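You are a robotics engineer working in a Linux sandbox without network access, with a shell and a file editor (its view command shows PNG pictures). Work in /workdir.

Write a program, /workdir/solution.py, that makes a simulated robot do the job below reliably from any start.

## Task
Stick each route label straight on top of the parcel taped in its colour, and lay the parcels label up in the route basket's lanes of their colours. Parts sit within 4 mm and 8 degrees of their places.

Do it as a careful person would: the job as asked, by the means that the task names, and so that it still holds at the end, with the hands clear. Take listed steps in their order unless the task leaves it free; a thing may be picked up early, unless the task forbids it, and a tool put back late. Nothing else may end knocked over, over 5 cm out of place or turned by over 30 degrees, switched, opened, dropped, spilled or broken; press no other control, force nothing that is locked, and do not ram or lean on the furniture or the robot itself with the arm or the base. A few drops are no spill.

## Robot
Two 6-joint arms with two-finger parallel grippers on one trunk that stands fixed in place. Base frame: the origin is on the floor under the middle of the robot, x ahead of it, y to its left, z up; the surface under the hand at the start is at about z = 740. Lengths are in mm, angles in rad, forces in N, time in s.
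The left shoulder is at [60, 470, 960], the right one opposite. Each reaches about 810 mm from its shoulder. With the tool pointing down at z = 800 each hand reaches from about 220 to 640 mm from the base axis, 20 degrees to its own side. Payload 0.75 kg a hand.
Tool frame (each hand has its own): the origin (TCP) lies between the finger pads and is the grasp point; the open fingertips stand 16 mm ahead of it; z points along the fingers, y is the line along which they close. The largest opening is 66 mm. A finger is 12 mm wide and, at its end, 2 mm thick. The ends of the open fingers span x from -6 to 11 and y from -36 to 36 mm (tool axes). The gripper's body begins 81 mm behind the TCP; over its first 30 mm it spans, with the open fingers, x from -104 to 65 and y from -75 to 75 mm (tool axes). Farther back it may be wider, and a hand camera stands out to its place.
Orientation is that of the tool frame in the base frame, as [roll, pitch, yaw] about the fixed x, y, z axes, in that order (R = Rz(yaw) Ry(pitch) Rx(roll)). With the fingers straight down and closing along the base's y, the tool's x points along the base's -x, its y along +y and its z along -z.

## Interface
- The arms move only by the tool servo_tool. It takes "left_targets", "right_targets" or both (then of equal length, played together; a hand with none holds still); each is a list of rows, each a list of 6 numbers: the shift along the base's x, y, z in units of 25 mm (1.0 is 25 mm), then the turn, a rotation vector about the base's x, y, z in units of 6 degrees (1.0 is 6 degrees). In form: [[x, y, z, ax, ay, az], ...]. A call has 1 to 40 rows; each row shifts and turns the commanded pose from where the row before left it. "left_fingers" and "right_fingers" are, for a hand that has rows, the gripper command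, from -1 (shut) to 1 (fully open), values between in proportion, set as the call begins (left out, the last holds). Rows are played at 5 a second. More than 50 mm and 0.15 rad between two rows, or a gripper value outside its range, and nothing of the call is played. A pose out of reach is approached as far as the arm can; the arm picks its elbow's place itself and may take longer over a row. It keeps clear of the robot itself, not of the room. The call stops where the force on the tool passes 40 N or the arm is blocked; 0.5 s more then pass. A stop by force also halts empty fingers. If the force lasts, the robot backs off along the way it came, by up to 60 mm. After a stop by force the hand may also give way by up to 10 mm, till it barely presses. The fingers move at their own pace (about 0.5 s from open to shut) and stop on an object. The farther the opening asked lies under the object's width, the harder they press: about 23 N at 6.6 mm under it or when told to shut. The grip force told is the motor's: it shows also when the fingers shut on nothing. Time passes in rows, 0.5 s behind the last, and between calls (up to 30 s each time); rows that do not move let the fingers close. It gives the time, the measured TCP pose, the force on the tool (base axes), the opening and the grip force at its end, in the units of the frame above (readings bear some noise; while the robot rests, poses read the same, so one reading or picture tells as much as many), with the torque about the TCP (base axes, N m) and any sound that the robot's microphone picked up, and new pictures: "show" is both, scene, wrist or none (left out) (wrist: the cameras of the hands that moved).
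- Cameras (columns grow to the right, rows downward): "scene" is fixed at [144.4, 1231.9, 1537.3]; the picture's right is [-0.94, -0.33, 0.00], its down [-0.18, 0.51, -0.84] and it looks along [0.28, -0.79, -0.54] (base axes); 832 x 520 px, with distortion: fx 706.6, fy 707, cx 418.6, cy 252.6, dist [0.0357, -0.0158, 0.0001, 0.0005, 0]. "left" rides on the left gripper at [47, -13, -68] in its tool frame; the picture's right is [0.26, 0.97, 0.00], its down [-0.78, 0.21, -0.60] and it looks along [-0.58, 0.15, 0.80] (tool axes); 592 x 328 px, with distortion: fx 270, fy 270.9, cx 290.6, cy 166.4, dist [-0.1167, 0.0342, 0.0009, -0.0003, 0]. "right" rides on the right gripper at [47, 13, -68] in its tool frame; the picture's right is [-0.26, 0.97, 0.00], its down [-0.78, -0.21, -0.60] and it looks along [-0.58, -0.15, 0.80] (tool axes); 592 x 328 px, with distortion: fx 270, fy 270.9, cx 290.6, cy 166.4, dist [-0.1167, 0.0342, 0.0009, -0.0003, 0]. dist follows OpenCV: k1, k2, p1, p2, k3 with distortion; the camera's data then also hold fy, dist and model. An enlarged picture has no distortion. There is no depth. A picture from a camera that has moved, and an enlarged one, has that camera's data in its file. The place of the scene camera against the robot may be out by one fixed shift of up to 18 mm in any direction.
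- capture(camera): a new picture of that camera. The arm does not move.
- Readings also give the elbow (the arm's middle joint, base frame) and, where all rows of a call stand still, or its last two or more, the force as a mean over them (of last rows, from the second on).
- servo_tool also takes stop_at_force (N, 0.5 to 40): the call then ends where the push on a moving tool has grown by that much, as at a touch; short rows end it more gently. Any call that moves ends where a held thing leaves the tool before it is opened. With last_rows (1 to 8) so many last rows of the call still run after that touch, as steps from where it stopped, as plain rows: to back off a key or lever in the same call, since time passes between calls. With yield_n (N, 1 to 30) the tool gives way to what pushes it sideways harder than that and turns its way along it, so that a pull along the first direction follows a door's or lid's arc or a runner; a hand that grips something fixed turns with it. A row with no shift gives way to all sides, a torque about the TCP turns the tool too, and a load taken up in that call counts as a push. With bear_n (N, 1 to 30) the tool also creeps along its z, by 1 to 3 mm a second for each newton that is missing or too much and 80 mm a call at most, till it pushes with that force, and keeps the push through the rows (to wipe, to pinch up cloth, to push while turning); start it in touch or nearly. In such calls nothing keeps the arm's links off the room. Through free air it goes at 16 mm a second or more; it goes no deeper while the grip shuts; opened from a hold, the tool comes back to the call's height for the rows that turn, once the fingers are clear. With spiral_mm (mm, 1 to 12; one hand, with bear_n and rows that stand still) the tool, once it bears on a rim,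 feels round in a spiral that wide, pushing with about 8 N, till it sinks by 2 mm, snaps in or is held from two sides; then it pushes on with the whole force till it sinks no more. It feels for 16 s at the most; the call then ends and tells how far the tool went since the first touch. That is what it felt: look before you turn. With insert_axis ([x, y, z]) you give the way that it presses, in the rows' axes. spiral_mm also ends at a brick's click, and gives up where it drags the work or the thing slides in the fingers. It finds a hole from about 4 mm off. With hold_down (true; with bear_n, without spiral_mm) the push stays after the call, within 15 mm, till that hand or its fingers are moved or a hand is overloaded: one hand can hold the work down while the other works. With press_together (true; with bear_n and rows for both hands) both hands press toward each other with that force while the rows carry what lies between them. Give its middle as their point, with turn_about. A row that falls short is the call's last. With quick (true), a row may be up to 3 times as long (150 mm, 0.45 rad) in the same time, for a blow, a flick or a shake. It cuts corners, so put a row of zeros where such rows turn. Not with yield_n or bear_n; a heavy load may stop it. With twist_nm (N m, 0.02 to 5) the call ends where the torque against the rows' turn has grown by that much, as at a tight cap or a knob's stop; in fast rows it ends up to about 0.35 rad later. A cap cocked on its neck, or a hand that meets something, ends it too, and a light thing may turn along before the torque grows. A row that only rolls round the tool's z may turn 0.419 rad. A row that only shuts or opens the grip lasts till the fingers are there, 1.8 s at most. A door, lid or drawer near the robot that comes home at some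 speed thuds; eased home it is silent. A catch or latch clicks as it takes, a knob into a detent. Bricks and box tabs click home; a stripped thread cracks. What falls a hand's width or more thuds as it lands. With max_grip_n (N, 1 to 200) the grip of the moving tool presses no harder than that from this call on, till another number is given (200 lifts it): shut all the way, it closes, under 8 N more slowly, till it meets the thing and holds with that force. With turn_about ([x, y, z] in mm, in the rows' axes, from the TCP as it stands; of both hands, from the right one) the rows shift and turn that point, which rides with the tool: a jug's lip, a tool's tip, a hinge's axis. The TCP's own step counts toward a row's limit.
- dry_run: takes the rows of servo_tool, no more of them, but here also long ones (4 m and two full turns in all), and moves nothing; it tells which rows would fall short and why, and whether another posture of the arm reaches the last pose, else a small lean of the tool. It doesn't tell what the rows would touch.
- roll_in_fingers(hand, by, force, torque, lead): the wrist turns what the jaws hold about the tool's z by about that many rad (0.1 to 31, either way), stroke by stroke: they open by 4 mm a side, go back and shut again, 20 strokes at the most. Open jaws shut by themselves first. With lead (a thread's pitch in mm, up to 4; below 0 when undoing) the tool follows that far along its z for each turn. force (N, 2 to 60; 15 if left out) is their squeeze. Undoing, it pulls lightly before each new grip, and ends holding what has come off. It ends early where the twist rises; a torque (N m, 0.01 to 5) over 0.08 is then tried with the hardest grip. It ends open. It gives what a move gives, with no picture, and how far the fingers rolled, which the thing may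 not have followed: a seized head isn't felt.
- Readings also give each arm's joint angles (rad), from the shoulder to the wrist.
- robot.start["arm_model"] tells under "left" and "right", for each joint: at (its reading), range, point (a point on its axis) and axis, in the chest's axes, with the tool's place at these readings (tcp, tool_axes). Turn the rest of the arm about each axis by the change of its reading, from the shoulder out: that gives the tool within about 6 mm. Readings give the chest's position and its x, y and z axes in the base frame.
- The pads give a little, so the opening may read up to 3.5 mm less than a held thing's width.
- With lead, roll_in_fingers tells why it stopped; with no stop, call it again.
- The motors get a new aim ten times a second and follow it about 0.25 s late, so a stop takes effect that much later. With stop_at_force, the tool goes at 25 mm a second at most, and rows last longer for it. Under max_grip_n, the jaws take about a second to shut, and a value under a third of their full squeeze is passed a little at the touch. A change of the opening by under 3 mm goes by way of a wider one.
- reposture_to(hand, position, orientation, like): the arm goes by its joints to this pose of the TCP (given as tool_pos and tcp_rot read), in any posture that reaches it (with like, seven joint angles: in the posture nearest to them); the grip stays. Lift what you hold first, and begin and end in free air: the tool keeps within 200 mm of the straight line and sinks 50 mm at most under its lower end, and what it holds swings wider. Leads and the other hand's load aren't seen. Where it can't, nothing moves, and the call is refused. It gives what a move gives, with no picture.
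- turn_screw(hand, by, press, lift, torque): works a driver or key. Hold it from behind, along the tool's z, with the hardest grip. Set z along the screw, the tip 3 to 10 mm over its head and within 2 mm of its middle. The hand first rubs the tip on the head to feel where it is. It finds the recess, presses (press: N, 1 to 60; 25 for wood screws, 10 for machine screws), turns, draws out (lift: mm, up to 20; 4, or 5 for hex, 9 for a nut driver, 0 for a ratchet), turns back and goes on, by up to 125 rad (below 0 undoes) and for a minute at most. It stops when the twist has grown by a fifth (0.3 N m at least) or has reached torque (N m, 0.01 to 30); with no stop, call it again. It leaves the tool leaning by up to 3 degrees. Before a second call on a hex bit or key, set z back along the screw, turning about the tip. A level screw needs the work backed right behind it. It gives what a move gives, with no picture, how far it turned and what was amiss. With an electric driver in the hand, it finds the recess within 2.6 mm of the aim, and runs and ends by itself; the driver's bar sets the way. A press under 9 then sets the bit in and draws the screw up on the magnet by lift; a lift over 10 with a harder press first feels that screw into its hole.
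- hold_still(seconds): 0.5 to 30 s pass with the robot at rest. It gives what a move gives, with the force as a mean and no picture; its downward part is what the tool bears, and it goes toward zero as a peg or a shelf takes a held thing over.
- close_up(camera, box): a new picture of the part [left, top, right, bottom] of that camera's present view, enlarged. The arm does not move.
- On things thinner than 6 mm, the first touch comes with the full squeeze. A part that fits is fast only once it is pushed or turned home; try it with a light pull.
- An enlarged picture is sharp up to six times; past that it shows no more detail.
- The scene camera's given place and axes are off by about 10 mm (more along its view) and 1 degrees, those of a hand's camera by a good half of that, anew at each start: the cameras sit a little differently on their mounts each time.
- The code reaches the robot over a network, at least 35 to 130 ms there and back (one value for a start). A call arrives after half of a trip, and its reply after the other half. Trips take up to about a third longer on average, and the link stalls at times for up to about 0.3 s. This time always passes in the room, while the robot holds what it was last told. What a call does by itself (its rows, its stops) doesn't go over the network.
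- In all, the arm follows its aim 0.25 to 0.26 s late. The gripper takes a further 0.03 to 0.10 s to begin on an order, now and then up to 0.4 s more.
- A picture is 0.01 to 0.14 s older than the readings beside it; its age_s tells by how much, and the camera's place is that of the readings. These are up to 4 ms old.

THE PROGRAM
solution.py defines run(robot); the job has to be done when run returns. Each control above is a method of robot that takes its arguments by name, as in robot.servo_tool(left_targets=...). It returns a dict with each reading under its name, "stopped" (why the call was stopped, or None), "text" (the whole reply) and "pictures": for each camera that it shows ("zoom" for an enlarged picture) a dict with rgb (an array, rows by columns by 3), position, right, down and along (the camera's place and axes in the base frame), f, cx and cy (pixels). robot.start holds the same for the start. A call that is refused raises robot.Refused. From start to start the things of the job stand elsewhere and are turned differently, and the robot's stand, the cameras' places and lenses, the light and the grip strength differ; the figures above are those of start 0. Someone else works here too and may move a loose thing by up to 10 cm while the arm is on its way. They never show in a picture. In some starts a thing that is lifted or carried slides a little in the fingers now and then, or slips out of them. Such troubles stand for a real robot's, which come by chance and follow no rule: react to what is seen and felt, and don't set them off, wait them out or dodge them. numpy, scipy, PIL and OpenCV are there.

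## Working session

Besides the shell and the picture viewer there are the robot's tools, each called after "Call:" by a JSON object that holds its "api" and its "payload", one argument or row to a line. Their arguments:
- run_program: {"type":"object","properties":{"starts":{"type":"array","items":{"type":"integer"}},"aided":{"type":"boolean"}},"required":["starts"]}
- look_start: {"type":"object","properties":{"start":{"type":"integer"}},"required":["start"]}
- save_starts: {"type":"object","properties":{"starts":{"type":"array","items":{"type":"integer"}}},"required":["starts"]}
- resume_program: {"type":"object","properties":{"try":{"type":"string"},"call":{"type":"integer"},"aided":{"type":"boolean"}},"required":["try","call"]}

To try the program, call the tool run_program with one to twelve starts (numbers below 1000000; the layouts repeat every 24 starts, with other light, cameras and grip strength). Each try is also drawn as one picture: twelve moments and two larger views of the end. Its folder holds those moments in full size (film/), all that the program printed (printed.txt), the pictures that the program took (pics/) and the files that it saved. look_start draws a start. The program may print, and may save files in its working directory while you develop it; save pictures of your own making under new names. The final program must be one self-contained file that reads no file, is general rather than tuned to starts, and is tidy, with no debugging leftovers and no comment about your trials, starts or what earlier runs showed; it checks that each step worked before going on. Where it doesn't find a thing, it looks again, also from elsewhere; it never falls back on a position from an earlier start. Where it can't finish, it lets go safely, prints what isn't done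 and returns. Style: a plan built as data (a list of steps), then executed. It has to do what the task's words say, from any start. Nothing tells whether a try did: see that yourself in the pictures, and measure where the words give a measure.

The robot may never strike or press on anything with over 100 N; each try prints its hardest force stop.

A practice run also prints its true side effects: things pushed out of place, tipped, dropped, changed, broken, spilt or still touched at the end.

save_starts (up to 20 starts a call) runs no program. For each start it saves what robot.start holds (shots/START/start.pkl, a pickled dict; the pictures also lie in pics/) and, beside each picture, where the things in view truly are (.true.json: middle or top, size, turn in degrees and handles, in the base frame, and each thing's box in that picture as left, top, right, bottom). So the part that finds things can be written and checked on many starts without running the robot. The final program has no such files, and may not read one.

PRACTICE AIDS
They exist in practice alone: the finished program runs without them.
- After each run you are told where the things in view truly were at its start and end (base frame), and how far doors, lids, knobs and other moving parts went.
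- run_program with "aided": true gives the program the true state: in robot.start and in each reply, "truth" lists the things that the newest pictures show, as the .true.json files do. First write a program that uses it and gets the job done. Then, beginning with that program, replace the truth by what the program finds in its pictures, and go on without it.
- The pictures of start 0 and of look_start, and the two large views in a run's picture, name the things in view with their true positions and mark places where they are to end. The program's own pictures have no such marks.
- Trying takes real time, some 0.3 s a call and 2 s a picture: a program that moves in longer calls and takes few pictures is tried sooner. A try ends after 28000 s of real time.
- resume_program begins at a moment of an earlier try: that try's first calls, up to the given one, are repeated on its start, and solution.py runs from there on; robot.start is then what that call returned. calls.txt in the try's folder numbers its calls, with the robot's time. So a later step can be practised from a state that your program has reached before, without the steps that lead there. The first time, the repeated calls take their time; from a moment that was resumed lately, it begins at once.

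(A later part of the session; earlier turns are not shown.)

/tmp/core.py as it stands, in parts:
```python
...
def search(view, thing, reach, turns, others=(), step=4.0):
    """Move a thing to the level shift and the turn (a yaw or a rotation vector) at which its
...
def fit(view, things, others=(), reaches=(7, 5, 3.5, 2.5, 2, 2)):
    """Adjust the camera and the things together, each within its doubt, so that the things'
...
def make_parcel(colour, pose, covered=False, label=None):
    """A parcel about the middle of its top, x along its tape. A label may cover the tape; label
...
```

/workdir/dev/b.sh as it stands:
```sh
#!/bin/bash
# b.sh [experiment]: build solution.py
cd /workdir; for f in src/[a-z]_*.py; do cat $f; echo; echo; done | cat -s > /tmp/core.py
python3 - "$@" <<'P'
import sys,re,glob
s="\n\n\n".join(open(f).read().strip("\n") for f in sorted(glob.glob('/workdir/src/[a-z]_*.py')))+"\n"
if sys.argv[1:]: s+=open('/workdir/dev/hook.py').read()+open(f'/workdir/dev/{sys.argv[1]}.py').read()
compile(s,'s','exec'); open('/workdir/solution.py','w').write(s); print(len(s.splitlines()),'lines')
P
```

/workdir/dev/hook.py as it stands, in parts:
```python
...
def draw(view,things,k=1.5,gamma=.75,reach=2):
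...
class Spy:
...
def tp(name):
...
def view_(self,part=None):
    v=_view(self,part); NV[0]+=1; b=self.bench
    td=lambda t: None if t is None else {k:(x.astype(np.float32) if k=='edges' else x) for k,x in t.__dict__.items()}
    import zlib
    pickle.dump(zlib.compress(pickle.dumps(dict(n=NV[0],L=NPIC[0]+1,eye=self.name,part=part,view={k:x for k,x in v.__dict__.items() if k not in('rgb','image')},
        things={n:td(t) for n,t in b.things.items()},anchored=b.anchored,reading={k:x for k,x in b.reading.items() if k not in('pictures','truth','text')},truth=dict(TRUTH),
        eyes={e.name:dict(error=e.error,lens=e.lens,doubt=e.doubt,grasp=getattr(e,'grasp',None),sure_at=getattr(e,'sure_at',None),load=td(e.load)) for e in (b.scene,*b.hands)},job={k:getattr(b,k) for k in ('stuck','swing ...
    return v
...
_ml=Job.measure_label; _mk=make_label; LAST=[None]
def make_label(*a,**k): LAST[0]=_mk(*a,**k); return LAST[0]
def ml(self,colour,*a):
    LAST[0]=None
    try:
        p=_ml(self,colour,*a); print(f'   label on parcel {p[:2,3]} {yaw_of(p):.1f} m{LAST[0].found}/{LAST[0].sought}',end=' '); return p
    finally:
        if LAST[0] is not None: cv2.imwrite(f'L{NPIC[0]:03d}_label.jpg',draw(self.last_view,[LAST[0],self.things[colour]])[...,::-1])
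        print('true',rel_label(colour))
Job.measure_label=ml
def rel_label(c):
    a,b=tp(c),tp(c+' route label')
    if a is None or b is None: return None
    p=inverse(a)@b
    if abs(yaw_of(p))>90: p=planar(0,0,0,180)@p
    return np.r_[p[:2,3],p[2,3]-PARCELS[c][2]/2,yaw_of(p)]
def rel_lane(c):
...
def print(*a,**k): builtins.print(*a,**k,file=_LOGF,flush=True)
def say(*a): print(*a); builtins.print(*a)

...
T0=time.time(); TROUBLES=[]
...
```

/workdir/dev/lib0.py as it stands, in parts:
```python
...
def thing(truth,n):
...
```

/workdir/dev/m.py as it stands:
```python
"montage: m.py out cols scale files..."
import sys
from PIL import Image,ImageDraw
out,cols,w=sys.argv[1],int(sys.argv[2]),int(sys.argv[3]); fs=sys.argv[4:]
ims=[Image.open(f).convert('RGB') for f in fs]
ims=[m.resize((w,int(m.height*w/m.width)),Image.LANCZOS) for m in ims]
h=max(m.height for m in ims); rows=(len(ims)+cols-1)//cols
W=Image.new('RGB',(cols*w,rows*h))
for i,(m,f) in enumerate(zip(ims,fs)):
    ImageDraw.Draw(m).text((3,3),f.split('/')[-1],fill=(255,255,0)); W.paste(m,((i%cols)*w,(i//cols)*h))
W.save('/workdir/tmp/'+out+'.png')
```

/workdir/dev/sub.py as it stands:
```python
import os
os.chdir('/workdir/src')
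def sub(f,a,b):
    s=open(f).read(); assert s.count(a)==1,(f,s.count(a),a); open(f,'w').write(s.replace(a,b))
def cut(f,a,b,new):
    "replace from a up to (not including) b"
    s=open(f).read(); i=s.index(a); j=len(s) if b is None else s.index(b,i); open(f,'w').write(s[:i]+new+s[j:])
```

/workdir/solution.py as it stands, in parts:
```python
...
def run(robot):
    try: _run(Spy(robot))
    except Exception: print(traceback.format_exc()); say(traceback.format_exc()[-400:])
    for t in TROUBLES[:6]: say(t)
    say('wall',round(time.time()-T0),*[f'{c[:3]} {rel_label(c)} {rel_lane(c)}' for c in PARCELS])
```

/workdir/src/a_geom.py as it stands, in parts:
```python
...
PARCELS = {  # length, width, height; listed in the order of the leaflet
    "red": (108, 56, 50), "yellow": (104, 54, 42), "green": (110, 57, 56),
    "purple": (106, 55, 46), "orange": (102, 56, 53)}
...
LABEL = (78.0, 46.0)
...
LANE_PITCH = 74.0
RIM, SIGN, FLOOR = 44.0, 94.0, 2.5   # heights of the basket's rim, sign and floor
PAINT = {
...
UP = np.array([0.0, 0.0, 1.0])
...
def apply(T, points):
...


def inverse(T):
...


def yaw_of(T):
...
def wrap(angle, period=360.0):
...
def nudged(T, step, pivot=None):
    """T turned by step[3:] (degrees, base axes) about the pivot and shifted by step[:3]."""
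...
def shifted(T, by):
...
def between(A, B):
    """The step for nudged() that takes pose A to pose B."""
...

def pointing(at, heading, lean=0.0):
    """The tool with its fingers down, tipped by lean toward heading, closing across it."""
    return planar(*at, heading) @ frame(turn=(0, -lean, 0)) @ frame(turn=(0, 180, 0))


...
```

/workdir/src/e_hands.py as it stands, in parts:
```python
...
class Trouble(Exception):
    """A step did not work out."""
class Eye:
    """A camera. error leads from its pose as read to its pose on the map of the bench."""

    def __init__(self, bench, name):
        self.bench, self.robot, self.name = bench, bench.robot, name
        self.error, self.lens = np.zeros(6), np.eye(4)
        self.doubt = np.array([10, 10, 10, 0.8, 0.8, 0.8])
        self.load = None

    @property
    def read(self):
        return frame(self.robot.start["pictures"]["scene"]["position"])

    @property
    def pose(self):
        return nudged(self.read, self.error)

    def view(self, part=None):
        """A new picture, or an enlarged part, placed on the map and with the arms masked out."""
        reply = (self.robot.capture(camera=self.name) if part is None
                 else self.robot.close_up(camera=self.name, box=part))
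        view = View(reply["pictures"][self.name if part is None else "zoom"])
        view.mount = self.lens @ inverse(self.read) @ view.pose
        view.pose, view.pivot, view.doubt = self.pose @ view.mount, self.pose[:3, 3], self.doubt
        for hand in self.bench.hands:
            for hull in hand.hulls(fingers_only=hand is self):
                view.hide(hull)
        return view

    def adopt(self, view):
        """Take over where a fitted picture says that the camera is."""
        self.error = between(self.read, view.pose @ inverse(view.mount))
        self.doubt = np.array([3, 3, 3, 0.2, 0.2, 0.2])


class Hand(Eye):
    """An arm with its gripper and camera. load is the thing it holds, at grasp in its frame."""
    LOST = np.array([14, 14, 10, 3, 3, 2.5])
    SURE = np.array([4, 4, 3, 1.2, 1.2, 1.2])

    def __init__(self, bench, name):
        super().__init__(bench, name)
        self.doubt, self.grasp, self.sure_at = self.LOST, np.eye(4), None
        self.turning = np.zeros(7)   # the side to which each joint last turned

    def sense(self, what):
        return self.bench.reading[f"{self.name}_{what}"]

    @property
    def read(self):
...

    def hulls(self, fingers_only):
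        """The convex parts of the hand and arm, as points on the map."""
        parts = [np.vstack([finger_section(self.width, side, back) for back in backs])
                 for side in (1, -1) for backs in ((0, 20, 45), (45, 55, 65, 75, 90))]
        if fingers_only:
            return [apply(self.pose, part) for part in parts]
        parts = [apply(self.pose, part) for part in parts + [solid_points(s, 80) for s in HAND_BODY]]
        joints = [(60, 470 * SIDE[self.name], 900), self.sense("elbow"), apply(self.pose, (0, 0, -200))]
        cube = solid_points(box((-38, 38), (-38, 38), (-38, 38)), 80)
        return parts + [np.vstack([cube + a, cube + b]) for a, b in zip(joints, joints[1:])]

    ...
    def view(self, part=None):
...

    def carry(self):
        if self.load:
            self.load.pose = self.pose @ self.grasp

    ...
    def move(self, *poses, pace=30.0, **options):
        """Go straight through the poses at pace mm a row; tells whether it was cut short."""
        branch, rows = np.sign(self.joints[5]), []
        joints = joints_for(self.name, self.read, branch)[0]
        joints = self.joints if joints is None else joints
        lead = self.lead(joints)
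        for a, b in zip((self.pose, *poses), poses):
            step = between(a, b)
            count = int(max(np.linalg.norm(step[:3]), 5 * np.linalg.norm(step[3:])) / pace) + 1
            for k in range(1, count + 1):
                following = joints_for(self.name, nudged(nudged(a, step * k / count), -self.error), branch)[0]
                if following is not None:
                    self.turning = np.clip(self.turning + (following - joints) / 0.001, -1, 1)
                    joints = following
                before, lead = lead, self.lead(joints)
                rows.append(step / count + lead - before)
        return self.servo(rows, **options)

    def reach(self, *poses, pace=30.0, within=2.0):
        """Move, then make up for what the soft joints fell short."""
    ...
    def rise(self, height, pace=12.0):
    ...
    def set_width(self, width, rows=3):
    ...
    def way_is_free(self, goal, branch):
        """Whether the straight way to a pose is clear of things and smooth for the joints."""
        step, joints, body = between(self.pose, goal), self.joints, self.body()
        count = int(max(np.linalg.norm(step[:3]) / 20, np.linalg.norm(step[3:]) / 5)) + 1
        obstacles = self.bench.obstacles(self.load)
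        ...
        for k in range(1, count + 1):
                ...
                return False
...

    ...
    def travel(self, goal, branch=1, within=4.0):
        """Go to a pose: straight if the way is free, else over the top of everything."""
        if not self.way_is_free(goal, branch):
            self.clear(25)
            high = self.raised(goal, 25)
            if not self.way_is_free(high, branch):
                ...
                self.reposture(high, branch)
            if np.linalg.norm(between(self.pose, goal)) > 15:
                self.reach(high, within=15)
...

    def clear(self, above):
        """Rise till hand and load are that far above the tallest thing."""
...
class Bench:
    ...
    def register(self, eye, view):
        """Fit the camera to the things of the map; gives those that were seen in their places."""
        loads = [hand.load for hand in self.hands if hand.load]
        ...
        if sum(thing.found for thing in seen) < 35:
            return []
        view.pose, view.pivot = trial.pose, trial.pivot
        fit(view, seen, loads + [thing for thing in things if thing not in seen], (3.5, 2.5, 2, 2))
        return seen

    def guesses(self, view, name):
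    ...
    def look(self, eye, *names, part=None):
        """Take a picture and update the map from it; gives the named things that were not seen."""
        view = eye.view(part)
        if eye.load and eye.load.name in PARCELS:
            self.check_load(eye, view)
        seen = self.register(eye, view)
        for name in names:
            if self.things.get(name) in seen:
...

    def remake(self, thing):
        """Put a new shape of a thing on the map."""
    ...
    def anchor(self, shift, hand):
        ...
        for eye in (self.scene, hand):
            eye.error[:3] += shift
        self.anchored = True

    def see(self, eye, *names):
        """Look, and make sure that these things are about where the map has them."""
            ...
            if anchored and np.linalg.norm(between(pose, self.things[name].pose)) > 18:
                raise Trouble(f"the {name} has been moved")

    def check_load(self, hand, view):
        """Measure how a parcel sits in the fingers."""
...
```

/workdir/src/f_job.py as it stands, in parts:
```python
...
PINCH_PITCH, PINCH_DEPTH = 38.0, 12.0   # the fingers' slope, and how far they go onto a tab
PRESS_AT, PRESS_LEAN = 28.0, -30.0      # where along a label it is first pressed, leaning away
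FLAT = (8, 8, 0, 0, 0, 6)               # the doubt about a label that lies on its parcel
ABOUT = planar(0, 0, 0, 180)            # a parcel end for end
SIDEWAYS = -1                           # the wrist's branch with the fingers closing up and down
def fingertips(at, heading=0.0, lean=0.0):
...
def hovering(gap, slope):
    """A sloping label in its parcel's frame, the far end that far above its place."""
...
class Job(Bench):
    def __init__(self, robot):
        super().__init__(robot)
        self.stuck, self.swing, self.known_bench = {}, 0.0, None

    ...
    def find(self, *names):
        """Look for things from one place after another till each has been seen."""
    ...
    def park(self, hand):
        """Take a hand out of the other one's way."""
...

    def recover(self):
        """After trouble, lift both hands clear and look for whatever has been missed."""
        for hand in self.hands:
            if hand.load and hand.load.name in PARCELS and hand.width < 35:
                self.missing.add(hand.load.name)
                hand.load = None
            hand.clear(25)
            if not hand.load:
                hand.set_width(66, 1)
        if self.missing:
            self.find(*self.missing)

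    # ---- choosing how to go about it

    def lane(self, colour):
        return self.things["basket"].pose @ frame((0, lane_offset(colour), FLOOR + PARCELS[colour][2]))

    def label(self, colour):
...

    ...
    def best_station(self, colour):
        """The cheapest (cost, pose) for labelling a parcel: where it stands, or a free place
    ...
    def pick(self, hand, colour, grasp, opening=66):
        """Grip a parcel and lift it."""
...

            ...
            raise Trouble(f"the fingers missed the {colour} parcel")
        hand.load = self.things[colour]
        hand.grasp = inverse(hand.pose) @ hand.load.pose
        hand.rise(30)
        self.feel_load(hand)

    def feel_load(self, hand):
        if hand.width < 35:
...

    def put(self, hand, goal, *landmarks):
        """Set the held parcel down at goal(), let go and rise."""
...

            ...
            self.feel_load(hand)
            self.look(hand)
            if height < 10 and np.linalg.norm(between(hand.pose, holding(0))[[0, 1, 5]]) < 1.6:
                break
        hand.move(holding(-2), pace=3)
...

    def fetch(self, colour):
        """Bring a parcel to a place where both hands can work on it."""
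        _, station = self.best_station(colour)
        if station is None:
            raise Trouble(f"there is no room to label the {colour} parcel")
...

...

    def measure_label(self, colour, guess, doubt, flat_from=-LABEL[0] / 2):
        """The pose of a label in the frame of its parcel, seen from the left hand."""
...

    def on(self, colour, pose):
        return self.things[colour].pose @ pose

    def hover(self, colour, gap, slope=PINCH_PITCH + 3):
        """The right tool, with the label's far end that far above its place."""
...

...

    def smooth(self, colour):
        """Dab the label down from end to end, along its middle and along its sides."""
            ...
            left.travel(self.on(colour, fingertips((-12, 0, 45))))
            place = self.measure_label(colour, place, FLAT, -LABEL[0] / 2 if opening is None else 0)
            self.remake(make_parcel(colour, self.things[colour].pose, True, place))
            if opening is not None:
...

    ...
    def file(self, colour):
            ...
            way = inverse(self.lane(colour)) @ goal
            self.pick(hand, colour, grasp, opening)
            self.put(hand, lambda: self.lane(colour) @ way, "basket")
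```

View /workdir/tmp/a.png

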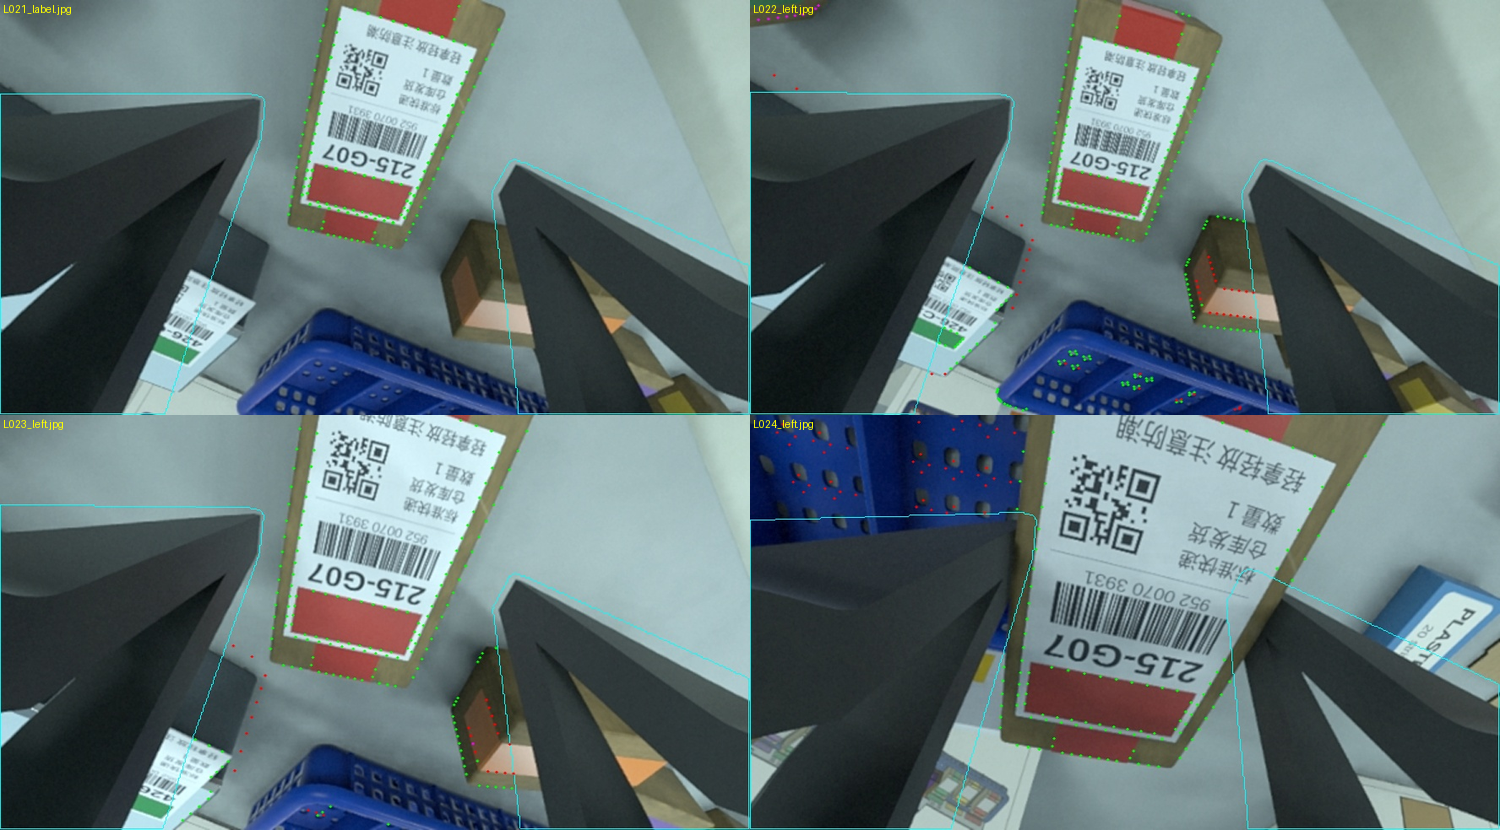

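```bash
cd /workdir; python3 - <<'P'
exec(open('dev/sub.py').read())
cut('e_hands.py','''    def view(self, part=None):
        near =''','    def carry(self)','''    def view(self, part=None):
        near = self.sure_at is not None and apart(self.sure_at, self.read) < 80
        self.doubt = self.LADEN if self.has_parcel else self.SURE if near else self.LOST
        return super().view(part)

    def adopt(self, view):
        super().adopt(view)
        self.sure_at = self.read
        if not self.has_parcel:
            self.errors.append((self.sure_at, self.error))
        self.carry()

    def recall(self, goal):
        """Take the error that the hand had when it was nearest to a pose."""
        goal = nudged(goal, -self.error)
        if self.errors and apart(self.sure_at, goal) > 60:
            self.sure_at, self.error = min(self.errors[::-1], key=lambda entry: apart(entry[0], goal) // 25)

''')
sub('e_hands.py','''    SURE = np.array([4, 4, 3, 1.2, 1.2, 1.2])
''','''    SURE = np.array([4, 4, 3, 1.2, 1.2, 1.2])
    LADEN = np.array([2, 2, 1.5, 0.3, 0.3, 0.4])
''')
sub('e_hands.py','''        self.turning = np.zeros(7) ''','''        self.errors = []             # poses as read, each with the error found there
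        self.turning = np.zeros(7)  ''')
sub('e_hands.py','''    def hulls(self''','''    @property
    def has_parcel(self):
        return self.load is not None and self.load.name in PARCELS

    def hulls(self''')
sub('e_hands.py','''        if not self.way_is_free(goal, branch):
            self.clear(25)
''','''        free = self.way_is_free(goal, branch)
        self.recall(goal)
        if not free:
            self.clear(25)
''')
sub('e_hands.py','''        if eye.load and eye.load.name in PARCELS:
            self.check_load(eye, view)
        seen = self.register(eye, view)
''','''        if eye is not self.scene and eye.has_parcel:
            self.check_load(eye, view)
        seen, absent = self.register(eye, view)
        if eye is self.scene:
            names = [*names, *(thing.name for thing in absent if thing.name not in names)]
''')
sub('e_hands.py','''gives those that were seen in their places."""''','''gives those that are seen in their places,
        and those that are plainly not."""''')
sub('e_hands.py','''< 35:
            return []''','''< 35:
            return [], []''')
sub('e_hands.py','''(3.5, 2.5, 2, 2))
        return seen
''','''(3.5, 2.5, 2, 2))
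        return seen, [thing for thing in things if thing.sought > 45 and thing.match < 0.3]
''')
sub('e_hands.py','''            eye.error[:3] += shift
''','''            eye.error[:3] += shift
        for other in self.hands:
            other.errors = [(other.sure_at, other.error)] * (other is hand)
''')
sub('a_geom.py','''def pointing(''','''def apart(A, B):
    """How far two poses lie apart, in mm or in fifths of a degree."""
    step = between(A, B)
    return max(np.linalg.norm(step[:3]), 5 * np.linalg.norm(step[3:]))


def pointing(''')
sub('e_hands.py','''            step = between(a, b)
            count = int(max(np.linalg.norm(step[:3]), 5 * np.linalg.norm(step[3:])) / pace) + 1
''','''            step, count = between(a, b), int(apart(a, b) / pace) + 1
''')
sub('e_hands.py','''int(max(np.linalg.norm(step[:3]) / 20, np.linalg.norm(step[3:]) / 5)) + 1''','int(apart(self.pose, goal) / 20) + 1')
sub('e_hands.py','np.linalg.norm(between(self.pose, goal)) > 15','apart(self.pose, goal) > 15')
cut('f_job.py','    def recover(self)','    # ---- choosing','''    def recover(self):
        """After trouble, lift both hands clear, put back what they carry, and look for
        whatever has been missed."""
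        for hand in self.hands:
            if hand.has_parcel and hand.width < 35:
                self.missing.add(hand.load.name)
                hand.load = None
            if not hand.load:
                hand.rise(20)
            hand.clear(25)
            if hand.has_parcel:
                self.put(hand, lambda: self.taken_from)
            if not hand.load:
                hand.set_width(66, 1)
        self.find(*self.missing)

''')
sub('f_job.py','''        hand.load = self.things[colour]
''','''        hand.load, self.taken_from = self.things[colour], self.things[colour].pose
''')
sub('f_job.py','''self.stuck, self.swing, self.known_bench = {}, 0.0, None''','''self.stuck, self.swing, self.known_bench, self.taken_from = {}, 0.0, None, None''')
sub('f_job.py','def put(self, hand, goal, *landmarks):','def put(self, hand, goal):')
sub('f_job.py','''        self.feel_load(hand)
        self.see(hand, *landmarks)
''','''        self.feel_load(hand)
''')
sub('f_job.py','''            self.look(hand)
''','''            self.look(hand)
            print('      put',height,'own',between(goal(),hand.load.pose),'true',rel_lane(colour))
''')
sub('f_job.py','''        _, station = self.best_station(colour)
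''','''        self.find()
        _, station = self.best_station(colour)
''')
sub('f_job.py','''            self.pick(hand, colour, grasp, opening)
            self.put(hand, lambda: self.lane(colour) @ way, "basket")''','''            if opening == 66:
                hand.set_width(66, 1)
                for height in (85, 45):
                    hand.travel(shifted(self.lane(colour) @ way @ grasp, UP * height))
                    self.see(hand, "basket")
            self.pick(hand, colour, grasp, opening)
            self.put(hand, lambda: self.lane(colour) @ way)''')
sub('../dev/hook.py',"'known_bench','missing')","'known_bench','missing','taken_from')")
sub('../dev/hook.py',"sure_at=getattr(e,'sure_at',None),","sure_at=getattr(e,'sure_at',None),errors=getattr(e,'errors',None),turning=getattr(e,'turning',None),")
sub('../dev/x5.py',"*[f'{c[:3]} {rel_label(c)} {rel_lane(c)}' for c in PARCELS]","*[f'{c[:3]} {rel_label(c)[[0,1,3]].round()} {(rel_lane(c)[[0,1,3]]+[0,0,90]).round()%[999,999,180]-[0,0,90]}'.replace('99','-') if 0 else c[:3]+' L%.0f,%.0f,%.0f'%tuple(rel_label(c)[[0,1,3]])+' P%.0f,%.0f,%.0f'%(*rel_lane(c)[:2],wrap(rel_lane(c)[3],180)) for c in PARCELS]")
P
cat > dev/x5.py <<'P'
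_run=run
def brief(c):
    a,b=rel_label(c),rel_lane(c)
    return c[:3]+('' if a is None or abs(a).max()>40 else ' L%.0f,%.0f,%.0f'%tuple(a[[0,1,3]]))+('' if b is None or abs(b[:2]).max()>40 else ' P%.0f,%.0f,%.0f'%(*b[:2],wrap(b[3],180)))
def run(robot):
    try: _run(Spy(robot))
    except Exception: print(traceback.format_exc()); say(traceback.format_exc()[-400:])
    for t in TROUBLES[:5]: say(t)
    say('wall',round(time.time()-T0),*map(brief,PARCELS))
P
dev/b.sh x5
```

```text
1587 lines
```

Call:
{"api": "run_program", "payload": {
  "starts": [3],
  "aided": true
}}

```text
start 3: the program ran to its end; ended at 667 s after 480 calls; force stops 0; side effects: orange label is still touched; picture: runs/024_start3/film.png
truly, at the start (base frame, mm): route basket middle [527.0, 320.0, 787.0], turned -82.0 degrees; red-taped parcel middle [344.0, 17.0, 765.0], turned -123.0 degrees; red route label middle [469.0, -34.0, 815.0], turned -87.0 degrees; yellow-taped parcel middle [336.0, 549.0, 761.0], turned 6.0 degrees; yellow route label middle [477.0, -217.0, 815.0], turned -87.0 degrees; green-taped parcel middle [367.0, -155.0, 768.0], turned -17.0 degrees; green route label middle [466.0, 27.0, 815.0], turned -87.0 degrees; purple-taped parcel middle [361.0, 333.0, 763.0], turned -168.0 degrees; purple route label middle [474.0, -156.0, 815.0], turned -87.0 degrees; orange-taped parcel middle [353.0, 196.0, 766.0], turned -150.0 degrees; orange route label middle [472.0, -95.0, 815.0], turned -87.0 degrees; label dispenser middle [507.0, -94.0, 777.0], turned -87.0 degrees
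truly, at the end (base frame, mm): route basket middle [527.0, 320.0, 787.0], turned -82.0 degrees; red-taped parcel middle [508.0, 467.0, 769.0], turned 98.0 degrees; red route label middle [509.0, 465.0, 794.0], turned -82.0 degrees; yellow-taped parcel middle [517.0, 392.0, 765.0], turned -82.0 degrees; yellow route label middle [515.0, 391.0, 786.0], turned -82.0 degrees; green-taped parcel middle [367.0, -155.0, 768.0], turned -17.0 degrees; green route label middle [467.0, 27.0, 815.0], turned -88.0 degrees; purple-taped parcel middle [537.0, 247.0, 767.0], turned 97.0 degrees; purple route label middle [538.0, 245.0, 790.0], turned -82.0 degrees; orange-taped parcel middle [344.0, 42.0, 766.0], turned 119.0 degrees; orange route label middle [354.0, 48.0, 833.0], turned -61.0 degrees; label dispenser middle [508.0, -93.0, 777.0], turned -88.0 degrees; leaflet middle [771.0, 263.0, 873.0], turned -94.0 degrees
truly, parts that move: brown folding box inner wall turns from 90 (shut) to 0 (open) degrees: -0 at the start, -0 to -0 on the way, -0 at the end; brown folding box left front ear turns from 90 (shut) to 0 (open) degrees: -0 at the start, -0 to -0 on the way, -0 at the end; brown folding box wall top turns from 90 (shut) to 0 (open) degrees: -0 at the start, -0 to -0 on the way, -0 at the end
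fetch ('yellow',) L33: the yellow has been moved
stick ('yellow',) L46: the left camera does not see the yellow where it was
stick ('orange',) L109: the left camera does not see the orange where it was
stick ('orange',) L116: the left camera does not see the orange where it was
stick ('orange',) L123: the left camera does not see the orange where it was
wall 582 red L1,-2,-0 P2,0,0 yel L-2,-1,0 P0,-1,0 gre pur L1,-2,1 P-0,0,-1 ora
```

```bash
cd /workdir/runs; d=$(ls -d 0* | tail -1); echo $d; grep '^!!\|RESULT\| put \|== [fr]' $d/log.txt | cut -c1-130 | head -70
```

```text
024_start3
== fetch red t 17.0 c 8 wall 35
      put 52 own [-1.   0.2 53.7  0.2 -0.6 -0.3] true [-222.9 -397.4   54.  -159. ]
      put 22 own [-1.7  1.1 21.6  0.3  0.1 -0. ] true [-223.6 -395.3   21.  -159. ]
      put 6 own [-0.9  0.1  5.1  0.2  0.1 -0.1] true [-222.7 -396.4    5.  -159. ]
== file red t 154.0 c 95 wall 138
      put 52 own [ 0.3 -0.2 52.9  0.2 -0.3 -0. ] true [   2.5   -0.9   55.  -180. ]
      put 22 own [ 0.9 -0.3 20.8  0.2  0.1 -0.1] true [  2.6   0.1  24.  179. ]
      put 6 own [-0.2 -0.8  6.4  0.5  0.   0.2] true [   1.5   -0.8   10.  -180. ]
RESULT red label [ 0.7 -2.1  0.  -0. ] lane [   1.6    0.2    4.  -180. ] own [1.  1.  0.2]
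== fetch yellow t 189.1 c 125 wall 166
!! fetch yellow Trouble('the yellow has been moved') 
== recover t 199.2 c 133 wall 178
== fetch yellow t 205.4 c 139 wall 184
      put 52 own [-1.5 -1.  52.6  0.2 -0.8 -0.6] true [-222.9 -323.4   53.    20. ]
      put 22 own [ 1.1 -2.  23.8 -0.3 -0.1  0.4] true [-220.  -324.8   24.    21. ]
      put 6 own [-0.3  1.5  5.8 -0.2  0.1 -0. ] true [-221.6 -321.6    6.    20. ]
!! stick yellow Trouble('the left camera does not see the yellow where it was') 
== recover t 259.7 c 186 wall 227
== file yellow t 345.5 c 238 wall 302
      put 52 own [-0.5  1.8 52.1  0.1 -0.5  0. ] true [ 0.5  1.7 55.   0. ]
      put 22 own [-1.3 -1.5 22.6 -0.1  0.1 -0.1] true [-0.9 -1.2 25.   0. ]
      put 6 own [ 0.2 -0.6  5.1  0.3 -0.1 -0.5] true [ 1.2 -0.5  9.  -1. ]
RESULT yellow label [-2.1 -0.7  0.   0. ] lane [ 0.1 -1.3  4.   0. ] own [0.3 0.8 0. ]
== fetch purple t 379.3 c 268 wall 330
      put 52 own [-0.6  1.1 50.4  0.7 -0.2  0.1] true [-220.6 -173.7   51.  -160. ]
      put 22 own [-0.5 -0.5 22.  -0.  -0.5 -0.3] true [-220.8 -174.7   23.  -160. ]
      put 6 own [-0.6 -0.   6.4 -0.1 -0.   0.2] true [-220.8 -174.7    7.  -160. ]
== file purple t 493.8 c 351 wall 414
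      put 52 own [ 0.9  2.4 53.4  0.6  0.2 -0. ] true [   1.2    3.2   57.  -180. ]
      put 22 own [-0.5  1.3 22.   0.2  0.3  0.2] true [  -0.1    1.3   25.  -180. ]
      put 6 own [-0.6 -1.   5.8 -0.3 -0.3  0.1] true [  -0.4   -0.7    9.  -180. ]
RESULT purple label [ 0.7 -2.1 -0.   1. ] lane [ -0.3   0.3   4.  179. ] own [0.5 0.  0.6]
== fetch orange t 526.5 c 382 wall 439
      put 52 own [-2.4  1.1 52.3  0.   0.2  0.6] true [-220.5  -98.7   52.5 -158. ]
      put 22 own [-1.8  1.2 21.4  0.4  0.  -0.3] true [-219.5  -98.9   21.5 -159. ]
      put 6 own [-1.3 -0.8  6.8 -0.  -0.1 -0.1] true [-219.9 -101.8    6.5 -159. ]
!! stick orange Trouble('the left camera does not see the orange where it was') 
== recover t 580.8 c 426 wall 483
!! stick orange Trouble('the left camera does not see the orange where it was') 
== recover t 609.0 c 443 wall 515
!! stick orange Trouble('the left camera does not see the orange where it was') 
== recover t 637.3 c 460 wall 547
!! stick orange Trouble('the left camera does not see the orange where it was') 
```

```bash
cd /workdir/runs/024_start3; grep 'label on\|end \[\|press f\|== s' log.txt | cut -c1-130 | sed -n '1,48p'; grep '^ L\(3[2-4]\|4[4-6]\|10[7-9]\) ' log.txt | cut -c1-170; python3 ../../dev/m.py a 2 750 L033_left.jpg L046_left.jpg L108_left.jpg L109_left.jpg
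```

```text
== survey t 0.0 c 0 wall 0
== stick red t 87.1 c 53 wall 91
   label on parcel [11.9  0.9] 0.4 m50/64 true [12.1  1.3 41.   0. ]
      end [41.5  1.1 16.7] slope 40.6 miss [-2.  -0.9 -9.7 -0.1 -0.  -0.3]
   label on parcel [ 7.9 -2.8] -0.3 m55/64 true [ 7.5 -3.  30.   0. ]
      end [37.4 -3.   6.2] slope 41.0 miss [ 2.1  2.8  0.8  0.1 -0.   0.1]
   label on parcel [9.7 1.3] 0.0 m55/65 true [ 9.9  1.4 31.   0. ]
      end [39.4  1.3  7.1] slope 40.4 miss [ 0.1 -1.3 -0.1  0.   0.  -0. ]
   label on parcel [ 0.2 -1.3] -0.1 m46/46 true [ 4.  -1.1 10.   0. ]
press force [-2.9, 3.5, 9.1] [-0.3  0.4 -3.   0.5 -0.1  0.1]
== smooth red t 116.1 c 75 wall 117
   label on parcel [ 0.8 -1.7] 0.4 m54/54 true [ 0.4 -1.4 -0.  -0. ]
   label on parcel [ 0.9 -1.4] -0.0 m54/54 true [ 0.4 -1.4 -0.  -0. ]
   label on parcel [ 0.9 -1.4] 0.0 m82/82 true [ 0.4 -1.4 -0.  -0. ]
== stick yellow t 249.3 c 177 wall 218
== stick yellow t 278.4 c 197 wall 250
   label on parcel [ 9.6 -0.2] -0.2 m50/64 true [ 9.4  0.7 40.  -0. ]
      end [38.9 -0.3 15. ] slope 41.2 miss [ 0.6  0.2 -8.  -0.2  0.   0.4]
   label on parcel [ 9.9 -2.4] -0.8 m54/66 true [10.2 -2.  32.  -1. ]
      end [39.1 -2.8  7.1] slope 41.3 miss [ 0.3  2.4 -0.1 -0.   0.   0.8]
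   label on parcel [10.1  1.4] -0.3 m54/66 true [ 9.9  1.5 32.  -0. ]
      end [39.5  1.3  7.6] slope 41.2 miss [ 0.  -1.4 -0.6  0.3 -0.  -0. ]
   label on parcel [-2.8 -0.7] 0.2 m46/46 true [ 0.9 -0.5 10.  -0. ]
press force [-4.8, 4.4, 10.9] [-0.1  0.2 -3.3  0.6 -0.3 -0.1]
== smooth yellow t 308.7 c 219 wall 278
   label on parcel [-2.  -0.5] -0.0 m54/54 true [-2.7 -0.8  1.  -0. ]
   label on parcel [-1.9 -0.5] -0.1 m54/54 true [-1.4 -0.4  1.  -0. ]
   label on parcel [-1.9 -0.7] 0.2 m80/80 true [-2.7 -0.8  0.  -0. ]
== stick purple t 425.3 c 307 wall 366
   label on parcel [11.1  0.8] 0.5 m52/64 true [10.8  1.1 41.  -0. ]
      end [40.4  1.1 16.4] slope 41.3 miss [-0.9 -0.8 -9.4 -0.1 -0.  -0.5]
   label on parcel [10.2 -3.4] -0.6 m58/65 true [ 9.8 -2.9 31.  -0. ]
      end [39.5 -3.7  6.7] slope 41.2 miss [-0.   3.4  0.3  0.2 -0.   0.4]
   label on parcel [10.4  1.7] -0.4 m58/66 true [10.3  2.4 31.  -0. ]
      end [39.7  1.6  6.8] slope 41.2 miss [-0.2 -1.7  0.2  0.4 -0.   0. ]
   label on parcel [8.2 1.1] 0.6 m58/65 true [ 8.5  1.1 29.   1. ]
      end [36.9  1.4  4. ] slope 42.5 miss [ 2.6 -1.1  3.  -0.5 -0.  -0.1]
   label on parcel [10.6 -0.3] -0.6 m55/66 true [10.3  0.2 33.  -0. ]
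      end [39.7 -0.6  8. ] slope 41.7 miss [-0.3  0.3 -1.  -0.   0.   0.6]
   label on parcel [-0.1 -1.7] 0.3 m46/46 true [ 3.1 -2.8 10.   1. ]
press force [-0.1, 0.8, 9.4] [ 0.   1.5 -2.8  0.5  0.   0.2]
== smooth purple t 457.6 c 333 wall 394
   label on parcel [ 0.7 -2. ] 1.0 m54/54 true [ 0.4 -1.4 -0.   1. ]
   label on parcel [ 0.7 -1.8] 0.6 m54/54 true [ 0.4 -1.4 -0.   1. ]
   label on parcel [ 0.7 -1.8] 0.6 m82/82 true [ 0.8 -2.7 -0.   1. ]
== stick orange t 573.0 c 419 wall 475
== stick orange t 600.6 c 437 wall 506
== stick orange t 628.9 c 454 wall 538
 L32 c129 left missed [] err [-15.8  -4.4   0.3   1.5   2.3  -1.1] yel:72/99~0.72
 L33 c133 left missed [] err [-15.8  -4.4   0.5   1.4   2.2  -1.1] yel:46/46~1.00
 L34 c139 scene missed [] err [ -2.  -11.3   2.    0.5   0.6  -0.1] bas:358/365~0.98 red:132/141~0.91 yel:81/119~0.62 gre:62/62~1.00 pur:112/120~0.64 ora:86/125~0.66 dis:
 L44 c175 right missed [] err [-1.8 17.3  3.  -0.4 -1.5  5.4] dis:47/57~0.80
 L45 c181 right missed [] err [-11.   10.2   5.5  -0.6  -2.2   4.3] bas:48/49~0.99 yel:98/111~0.85 dis:33/42~0.71
 L46 c186 left missed ['yellow'] err [-4.6  0.6 -1.   2.2  0.6 -0.2] yel:12/19~0.50
 L107 c417 right missed [] err [-0.8 15.7  3.7 -0.2 -1.9  4.5] dis:59/86~0.55
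 L108 c421 right missed [] err [-10.9   9.9   6.   -0.9  -2.3   4.1] bas:56/57~1.00 ora:100/110~0.90 dis:33/41~0.71
 L109 c426 left missed ['orange'] err [-5.2 -0.1 -0.8  2.3  0.2 -0.4] ora:15/22~0.59Traceback (most recent call last):
  File "/workdir/runs/024_start3/../../dev/m.py", line 5, in <module>
    ims=[Image.open(f).convert('RGB') for f in fs]
         ~~~~~~~~~~^^^
    fp = builtins.open(filename, "rb")
FileNotFoundError: [Errno 2] No such file or directory: 'L108_left.jpg'
```

View /workdir/tmp/a.png

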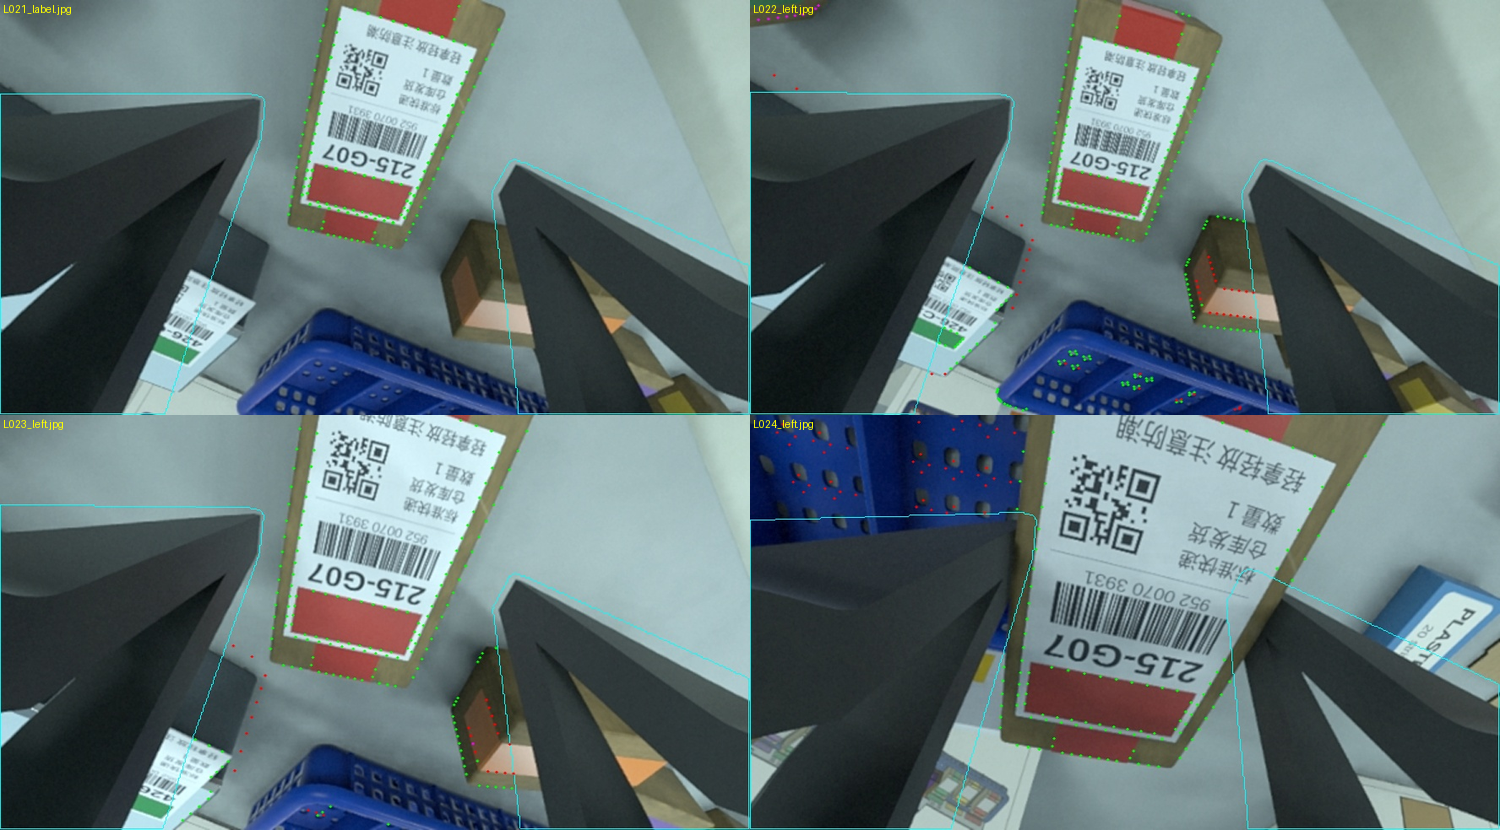

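```bash
cd /workdir/runs/024_start3; python3 ../../dev/m.py a 2 700 L032_left.jpg L033_left.jpg L046_left.jpg L109_left.jpg
```

```text
(no output)
```

View /workdir/tmp/a.png

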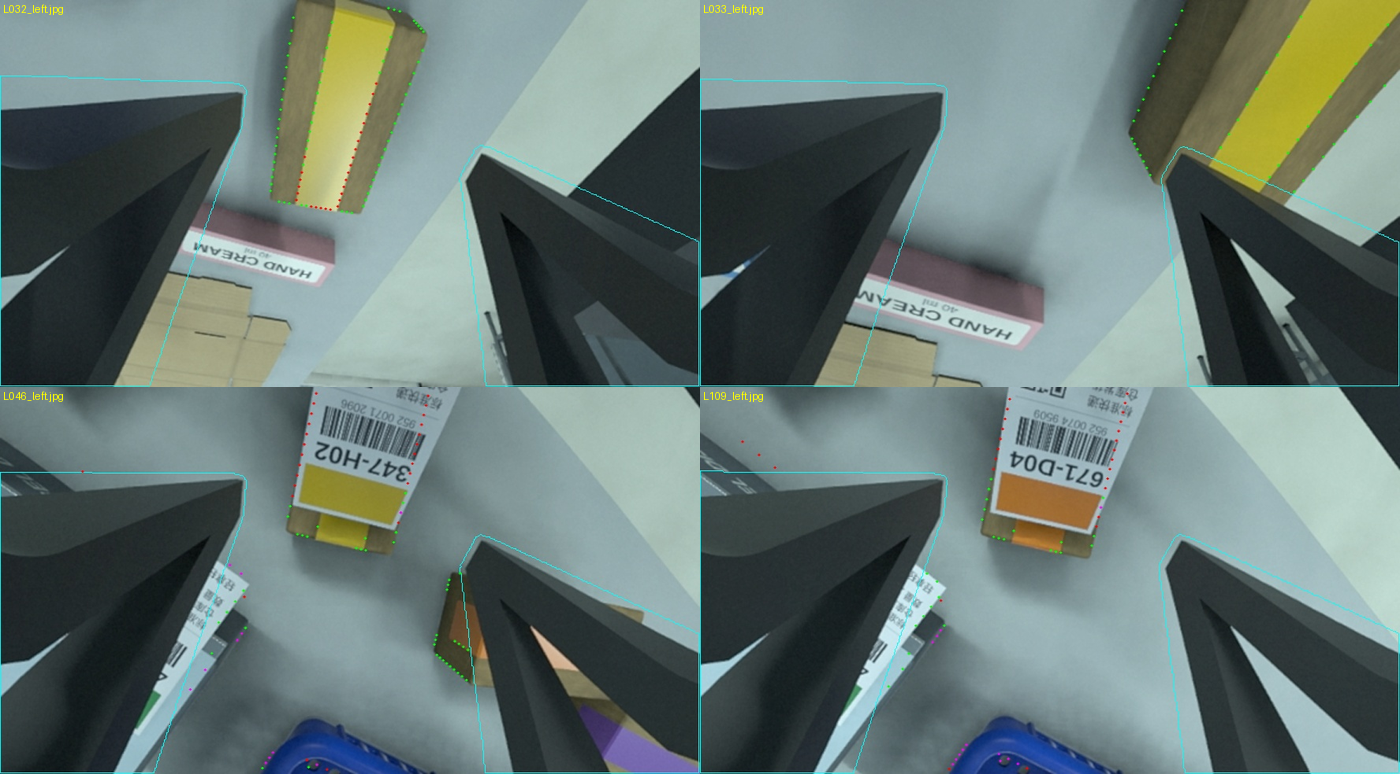

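```bash
cd /workdir; python3 - <<'P'
exec(open('dev/sub.py').read())
sub('a_geom.py','44.0, 94.0, 2.5','44.0, 94.0, 4.0')
cut('f_job.py','    def measure_label(','    def on(self','''    def measure_label(self, view, colour, guess, doubt, flat_from=-LABEL[0] / 2):
        """The pose of a label in the frame of its parcel, in a picture whose camera is known."""
        parcel, view.doubt = self.things[colour], np.zeros(6)
        label = make_label(colour, parcel.pose @ guess, flat_from)
        search(view, label, 20, np.arange(-12, 13, 4), step=2)
        label.doubt = np.array(doubt, float)
        fit(view, [label], reaches=(5, 3.5, 3.5, 2.5, 2, 1.5, 1.5))
        if label.match < 0.5:
            raise Trouble(f"the {colour} label is not to be seen at its parcel")
        fit(view, [parcel], [make_label(colour, label.pose)], (3.5, 2.5, 2, 2))
        if parcel.sought > 10 and parcel.match < 0.3:
            self.missing.add(colour)
            raise Trouble(f"the {colour} parcel is no longer under its label")
        return inverse(parcel.pose) @ label.pose

''')
cut('f_job.py','    def hover(self','    def smooth(','''    def hover(self, colour, gap, slope=PINCH_PITCH + 3, back=0.0):
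        """The right tool, with the label's far end that far above and short of its place."""
        return self.on(colour, shifted(hovering(gap, slope), (-back, 0, 0))) @ inverse(self.right.grasp)

    def meet(self, colour):
        """Bring the label up to its parcel, and the left hand's camera over the far end."""
        left, right = self.left, self.right
        self.park(left)
        right.travel(self.hover(colour, 40, back=60), SIDEWAYS, within=6)
        self.see(right, colour)
        left.set_width(66, 1)
        left.travel(self.on(colour, fingertips((45, 0, 70), 0, PRESS_LEAN)), within=8)
        self.see(left, colour)
        left.reach(self.on(colour, fingertips((PRESS_AT, 0, 40), 0, PRESS_LEAN)), pace=15, within=4)
        self.see(left, colour)
        self.remake(make_parcel(colour, self.things[colour].pose, covered=True))
        right.reach(self.hover(colour, 20, back=30), self.hover(colour, 16), pace=12, within=4)

    def aim(self, colour):
        """Steer the label's far end to just above its place; gives the label's slope."""
        right = self.right
        for attempt in range(10):
            guess = inverse(self.things[colour].pose) @ right.pose @ right.grasp
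            place = self.measure_label(self.left.view(), colour, guess, HANGING)
            right.grasp = inverse(right.pose) @ self.on(colour, place)
            slope = np.degrees(np.arcsin(-place[2, 0]))
            miss = between(place, hovering(5.5, slope))
            print('      end',apply(place,(39,0,0)),'slope',round(slope,1),'miss',miss)
            if (np.abs(miss) < np.array([1.3, 1.2, 2.5, 2, 2, 1.5]) * (1 + attempt / 8)).all():
                return slope
            right.move(nudged(right.pose, 0.75 * between(right.pose, self.hover(colour, 5.5, slope))), pace=4)
        raise Trouble(f"the {colour} label does not come to its place")

    def lay(self, colour):
        """Touch the label's far end down and lower the rest on an arc about it. If it does not
        lie in its place, lift it off again."""
        for attempt in range(4):
            slope = self.aim(colour)
            start, axes = self.hover(colour, 0, slope), self.things[colour].pose[:3, :3]
            angles = np.radians(np.linspace(slope, 10, 7))
            points = (LABEL[0] - PINCH_DEPTH) * np.c_[-np.cos(angles), 0 * angles, np.sin(angles)]
            arc = [shifted(start, axes @ (point - points[0])) for point in points]
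            self.right.move(*arc, pace=3)
            place = self.measure_label(self.left.view(), colour, np.eye(4), LYING, 15)
            if np.hypot(place[0, 3] + 0.5, place[1, 3]) < 2 + 0.4 * attempt and abs(yaw_of(place)) < 4 and (attempt or not TESTLIFT):
                return
            self.right.move(*arc[::-1], self.hover(colour, 14, slope), pace=3)
            print('lifted',tp(colour)[:3,3])
        raise Trouble(f"the {colour} label does not come to lie in its place")

    def stick(self, colour):
        """Lay the label on its parcel, press its far end on and let go of the tab."""
        left, right = self.left, self.right
        self.meet(colour)
        self.lay(colour)
        left.set_width(0)
        left.reach(self.on(colour, fingertips((PRESS_AT, 0, 12), 0, PRESS_LEAN)), pace=8, within=3)
        left.move(self.on(colour, fingertips((PRESS_AT, 0, -4), 0, PRESS_LEAN)), pace=3)
        right.load, axes = None, self.things[colour].pose[:3, :3]
        right.set_width(8)
        right.move(*(shifted(right.pose, axes @ way) for way in ((-12, 0, 0), (-30, 0, 4))), pace=4)
        right.move(shifted(right.pose, axes @ (-40, 0, 40)))
        left.rise(50)
        self.park(right)

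''')
sub('f_job.py','''            place = self.measure_label(colour, place, FLAT, -LABEL[0] / 2 if opening is None else 0)
''','''            view = self.see(left, colour)
            place = self.measure_label(view, colour, place, FLAT, -LABEL[0] / 2 if opening is None else 0)
''')
sub('f_job.py','''FLAT = (8, 8, 0, 0, 0, 6)               # the doubt about a label that lies on its parcel
''','''HANGING, LYING, FLAT = (10, 10, 8, 4, 4, 4), (6, 6, 1, 3, 3, 4), (8, 8, 0, 0, 0, 6)   # doubts about a label
''')
sub('e_hands.py','''                raise Trouble(f"the {name} has been moved")
''','''                raise Trouble(f"the {name} has been moved")
        return self.last_view
''')
h=open('../dev/hook.py').read()
i=h.index('def ml(self'); j=h.index('def rel_label')
h=h[:i]+'''def ml(self,view,colour,*a):
    LAST.clear()
    if view is not self.last_view: NPIC[0]+=1; print(f' L{NPIC[0]} c{self.robot.n}',end='')
    try:
        p=_ml(self,view,colour,*a); t=self.things[colour]; print(f'   label on parcel {p[:2,3]} {yaw_of(p):.1f} m{LAST[0].found}/{LAST[0].sought} p{t.found}/{t.sought}',end=' '); return p
    finally:
        if LAST: cv2.imwrite(f'L{NPIC[0]:03d}_label.jpg',draw(view,[LAST[0],self.things[colour]])[...,::-1])
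        print('true',rel_label(colour))
Job.measure_label=ml
TESTLIFT=False
'''+h[j:]
h=h.replace("def make_label(*a,**k): LAST[0]=_mk(*a,**k); return LAST[0]","def make_label(*a,**k): LAST.append(_mk(*a,**k)); return LAST[-1]")
open('../dev/hook.py','w').write(h)
P
cat > dev/x3.py <<'P'
TESTLIFT=True
def go(job):
    job.stick('orange'); job.smooth('orange'); print(rel_label('orange'))
P
python3 dev/res.py 024 108 x3
```

```text
1621 lines
024_start3 call 420
```

```bash
cd /workdir; grep -A1 '== stick red' runs/024_start3/log.txt | cut -c1-60; L=$(grep -A1 '== stick red' runs/024_start3/log.txt | tail -1 | sed 's/ L\([0-9]*\) .*/\1/'); sed -i 's/orange/red/g' dev/x3.py; python3 dev/res.py 024 $L x3
```

```text
== stick red t 87.1 c 53 wall 91
 L14 c55 right missed [] err [-8.3  9.8  4.7 -0.7 -2.1  3.9]
1621 lines
024_start3 call 54
```

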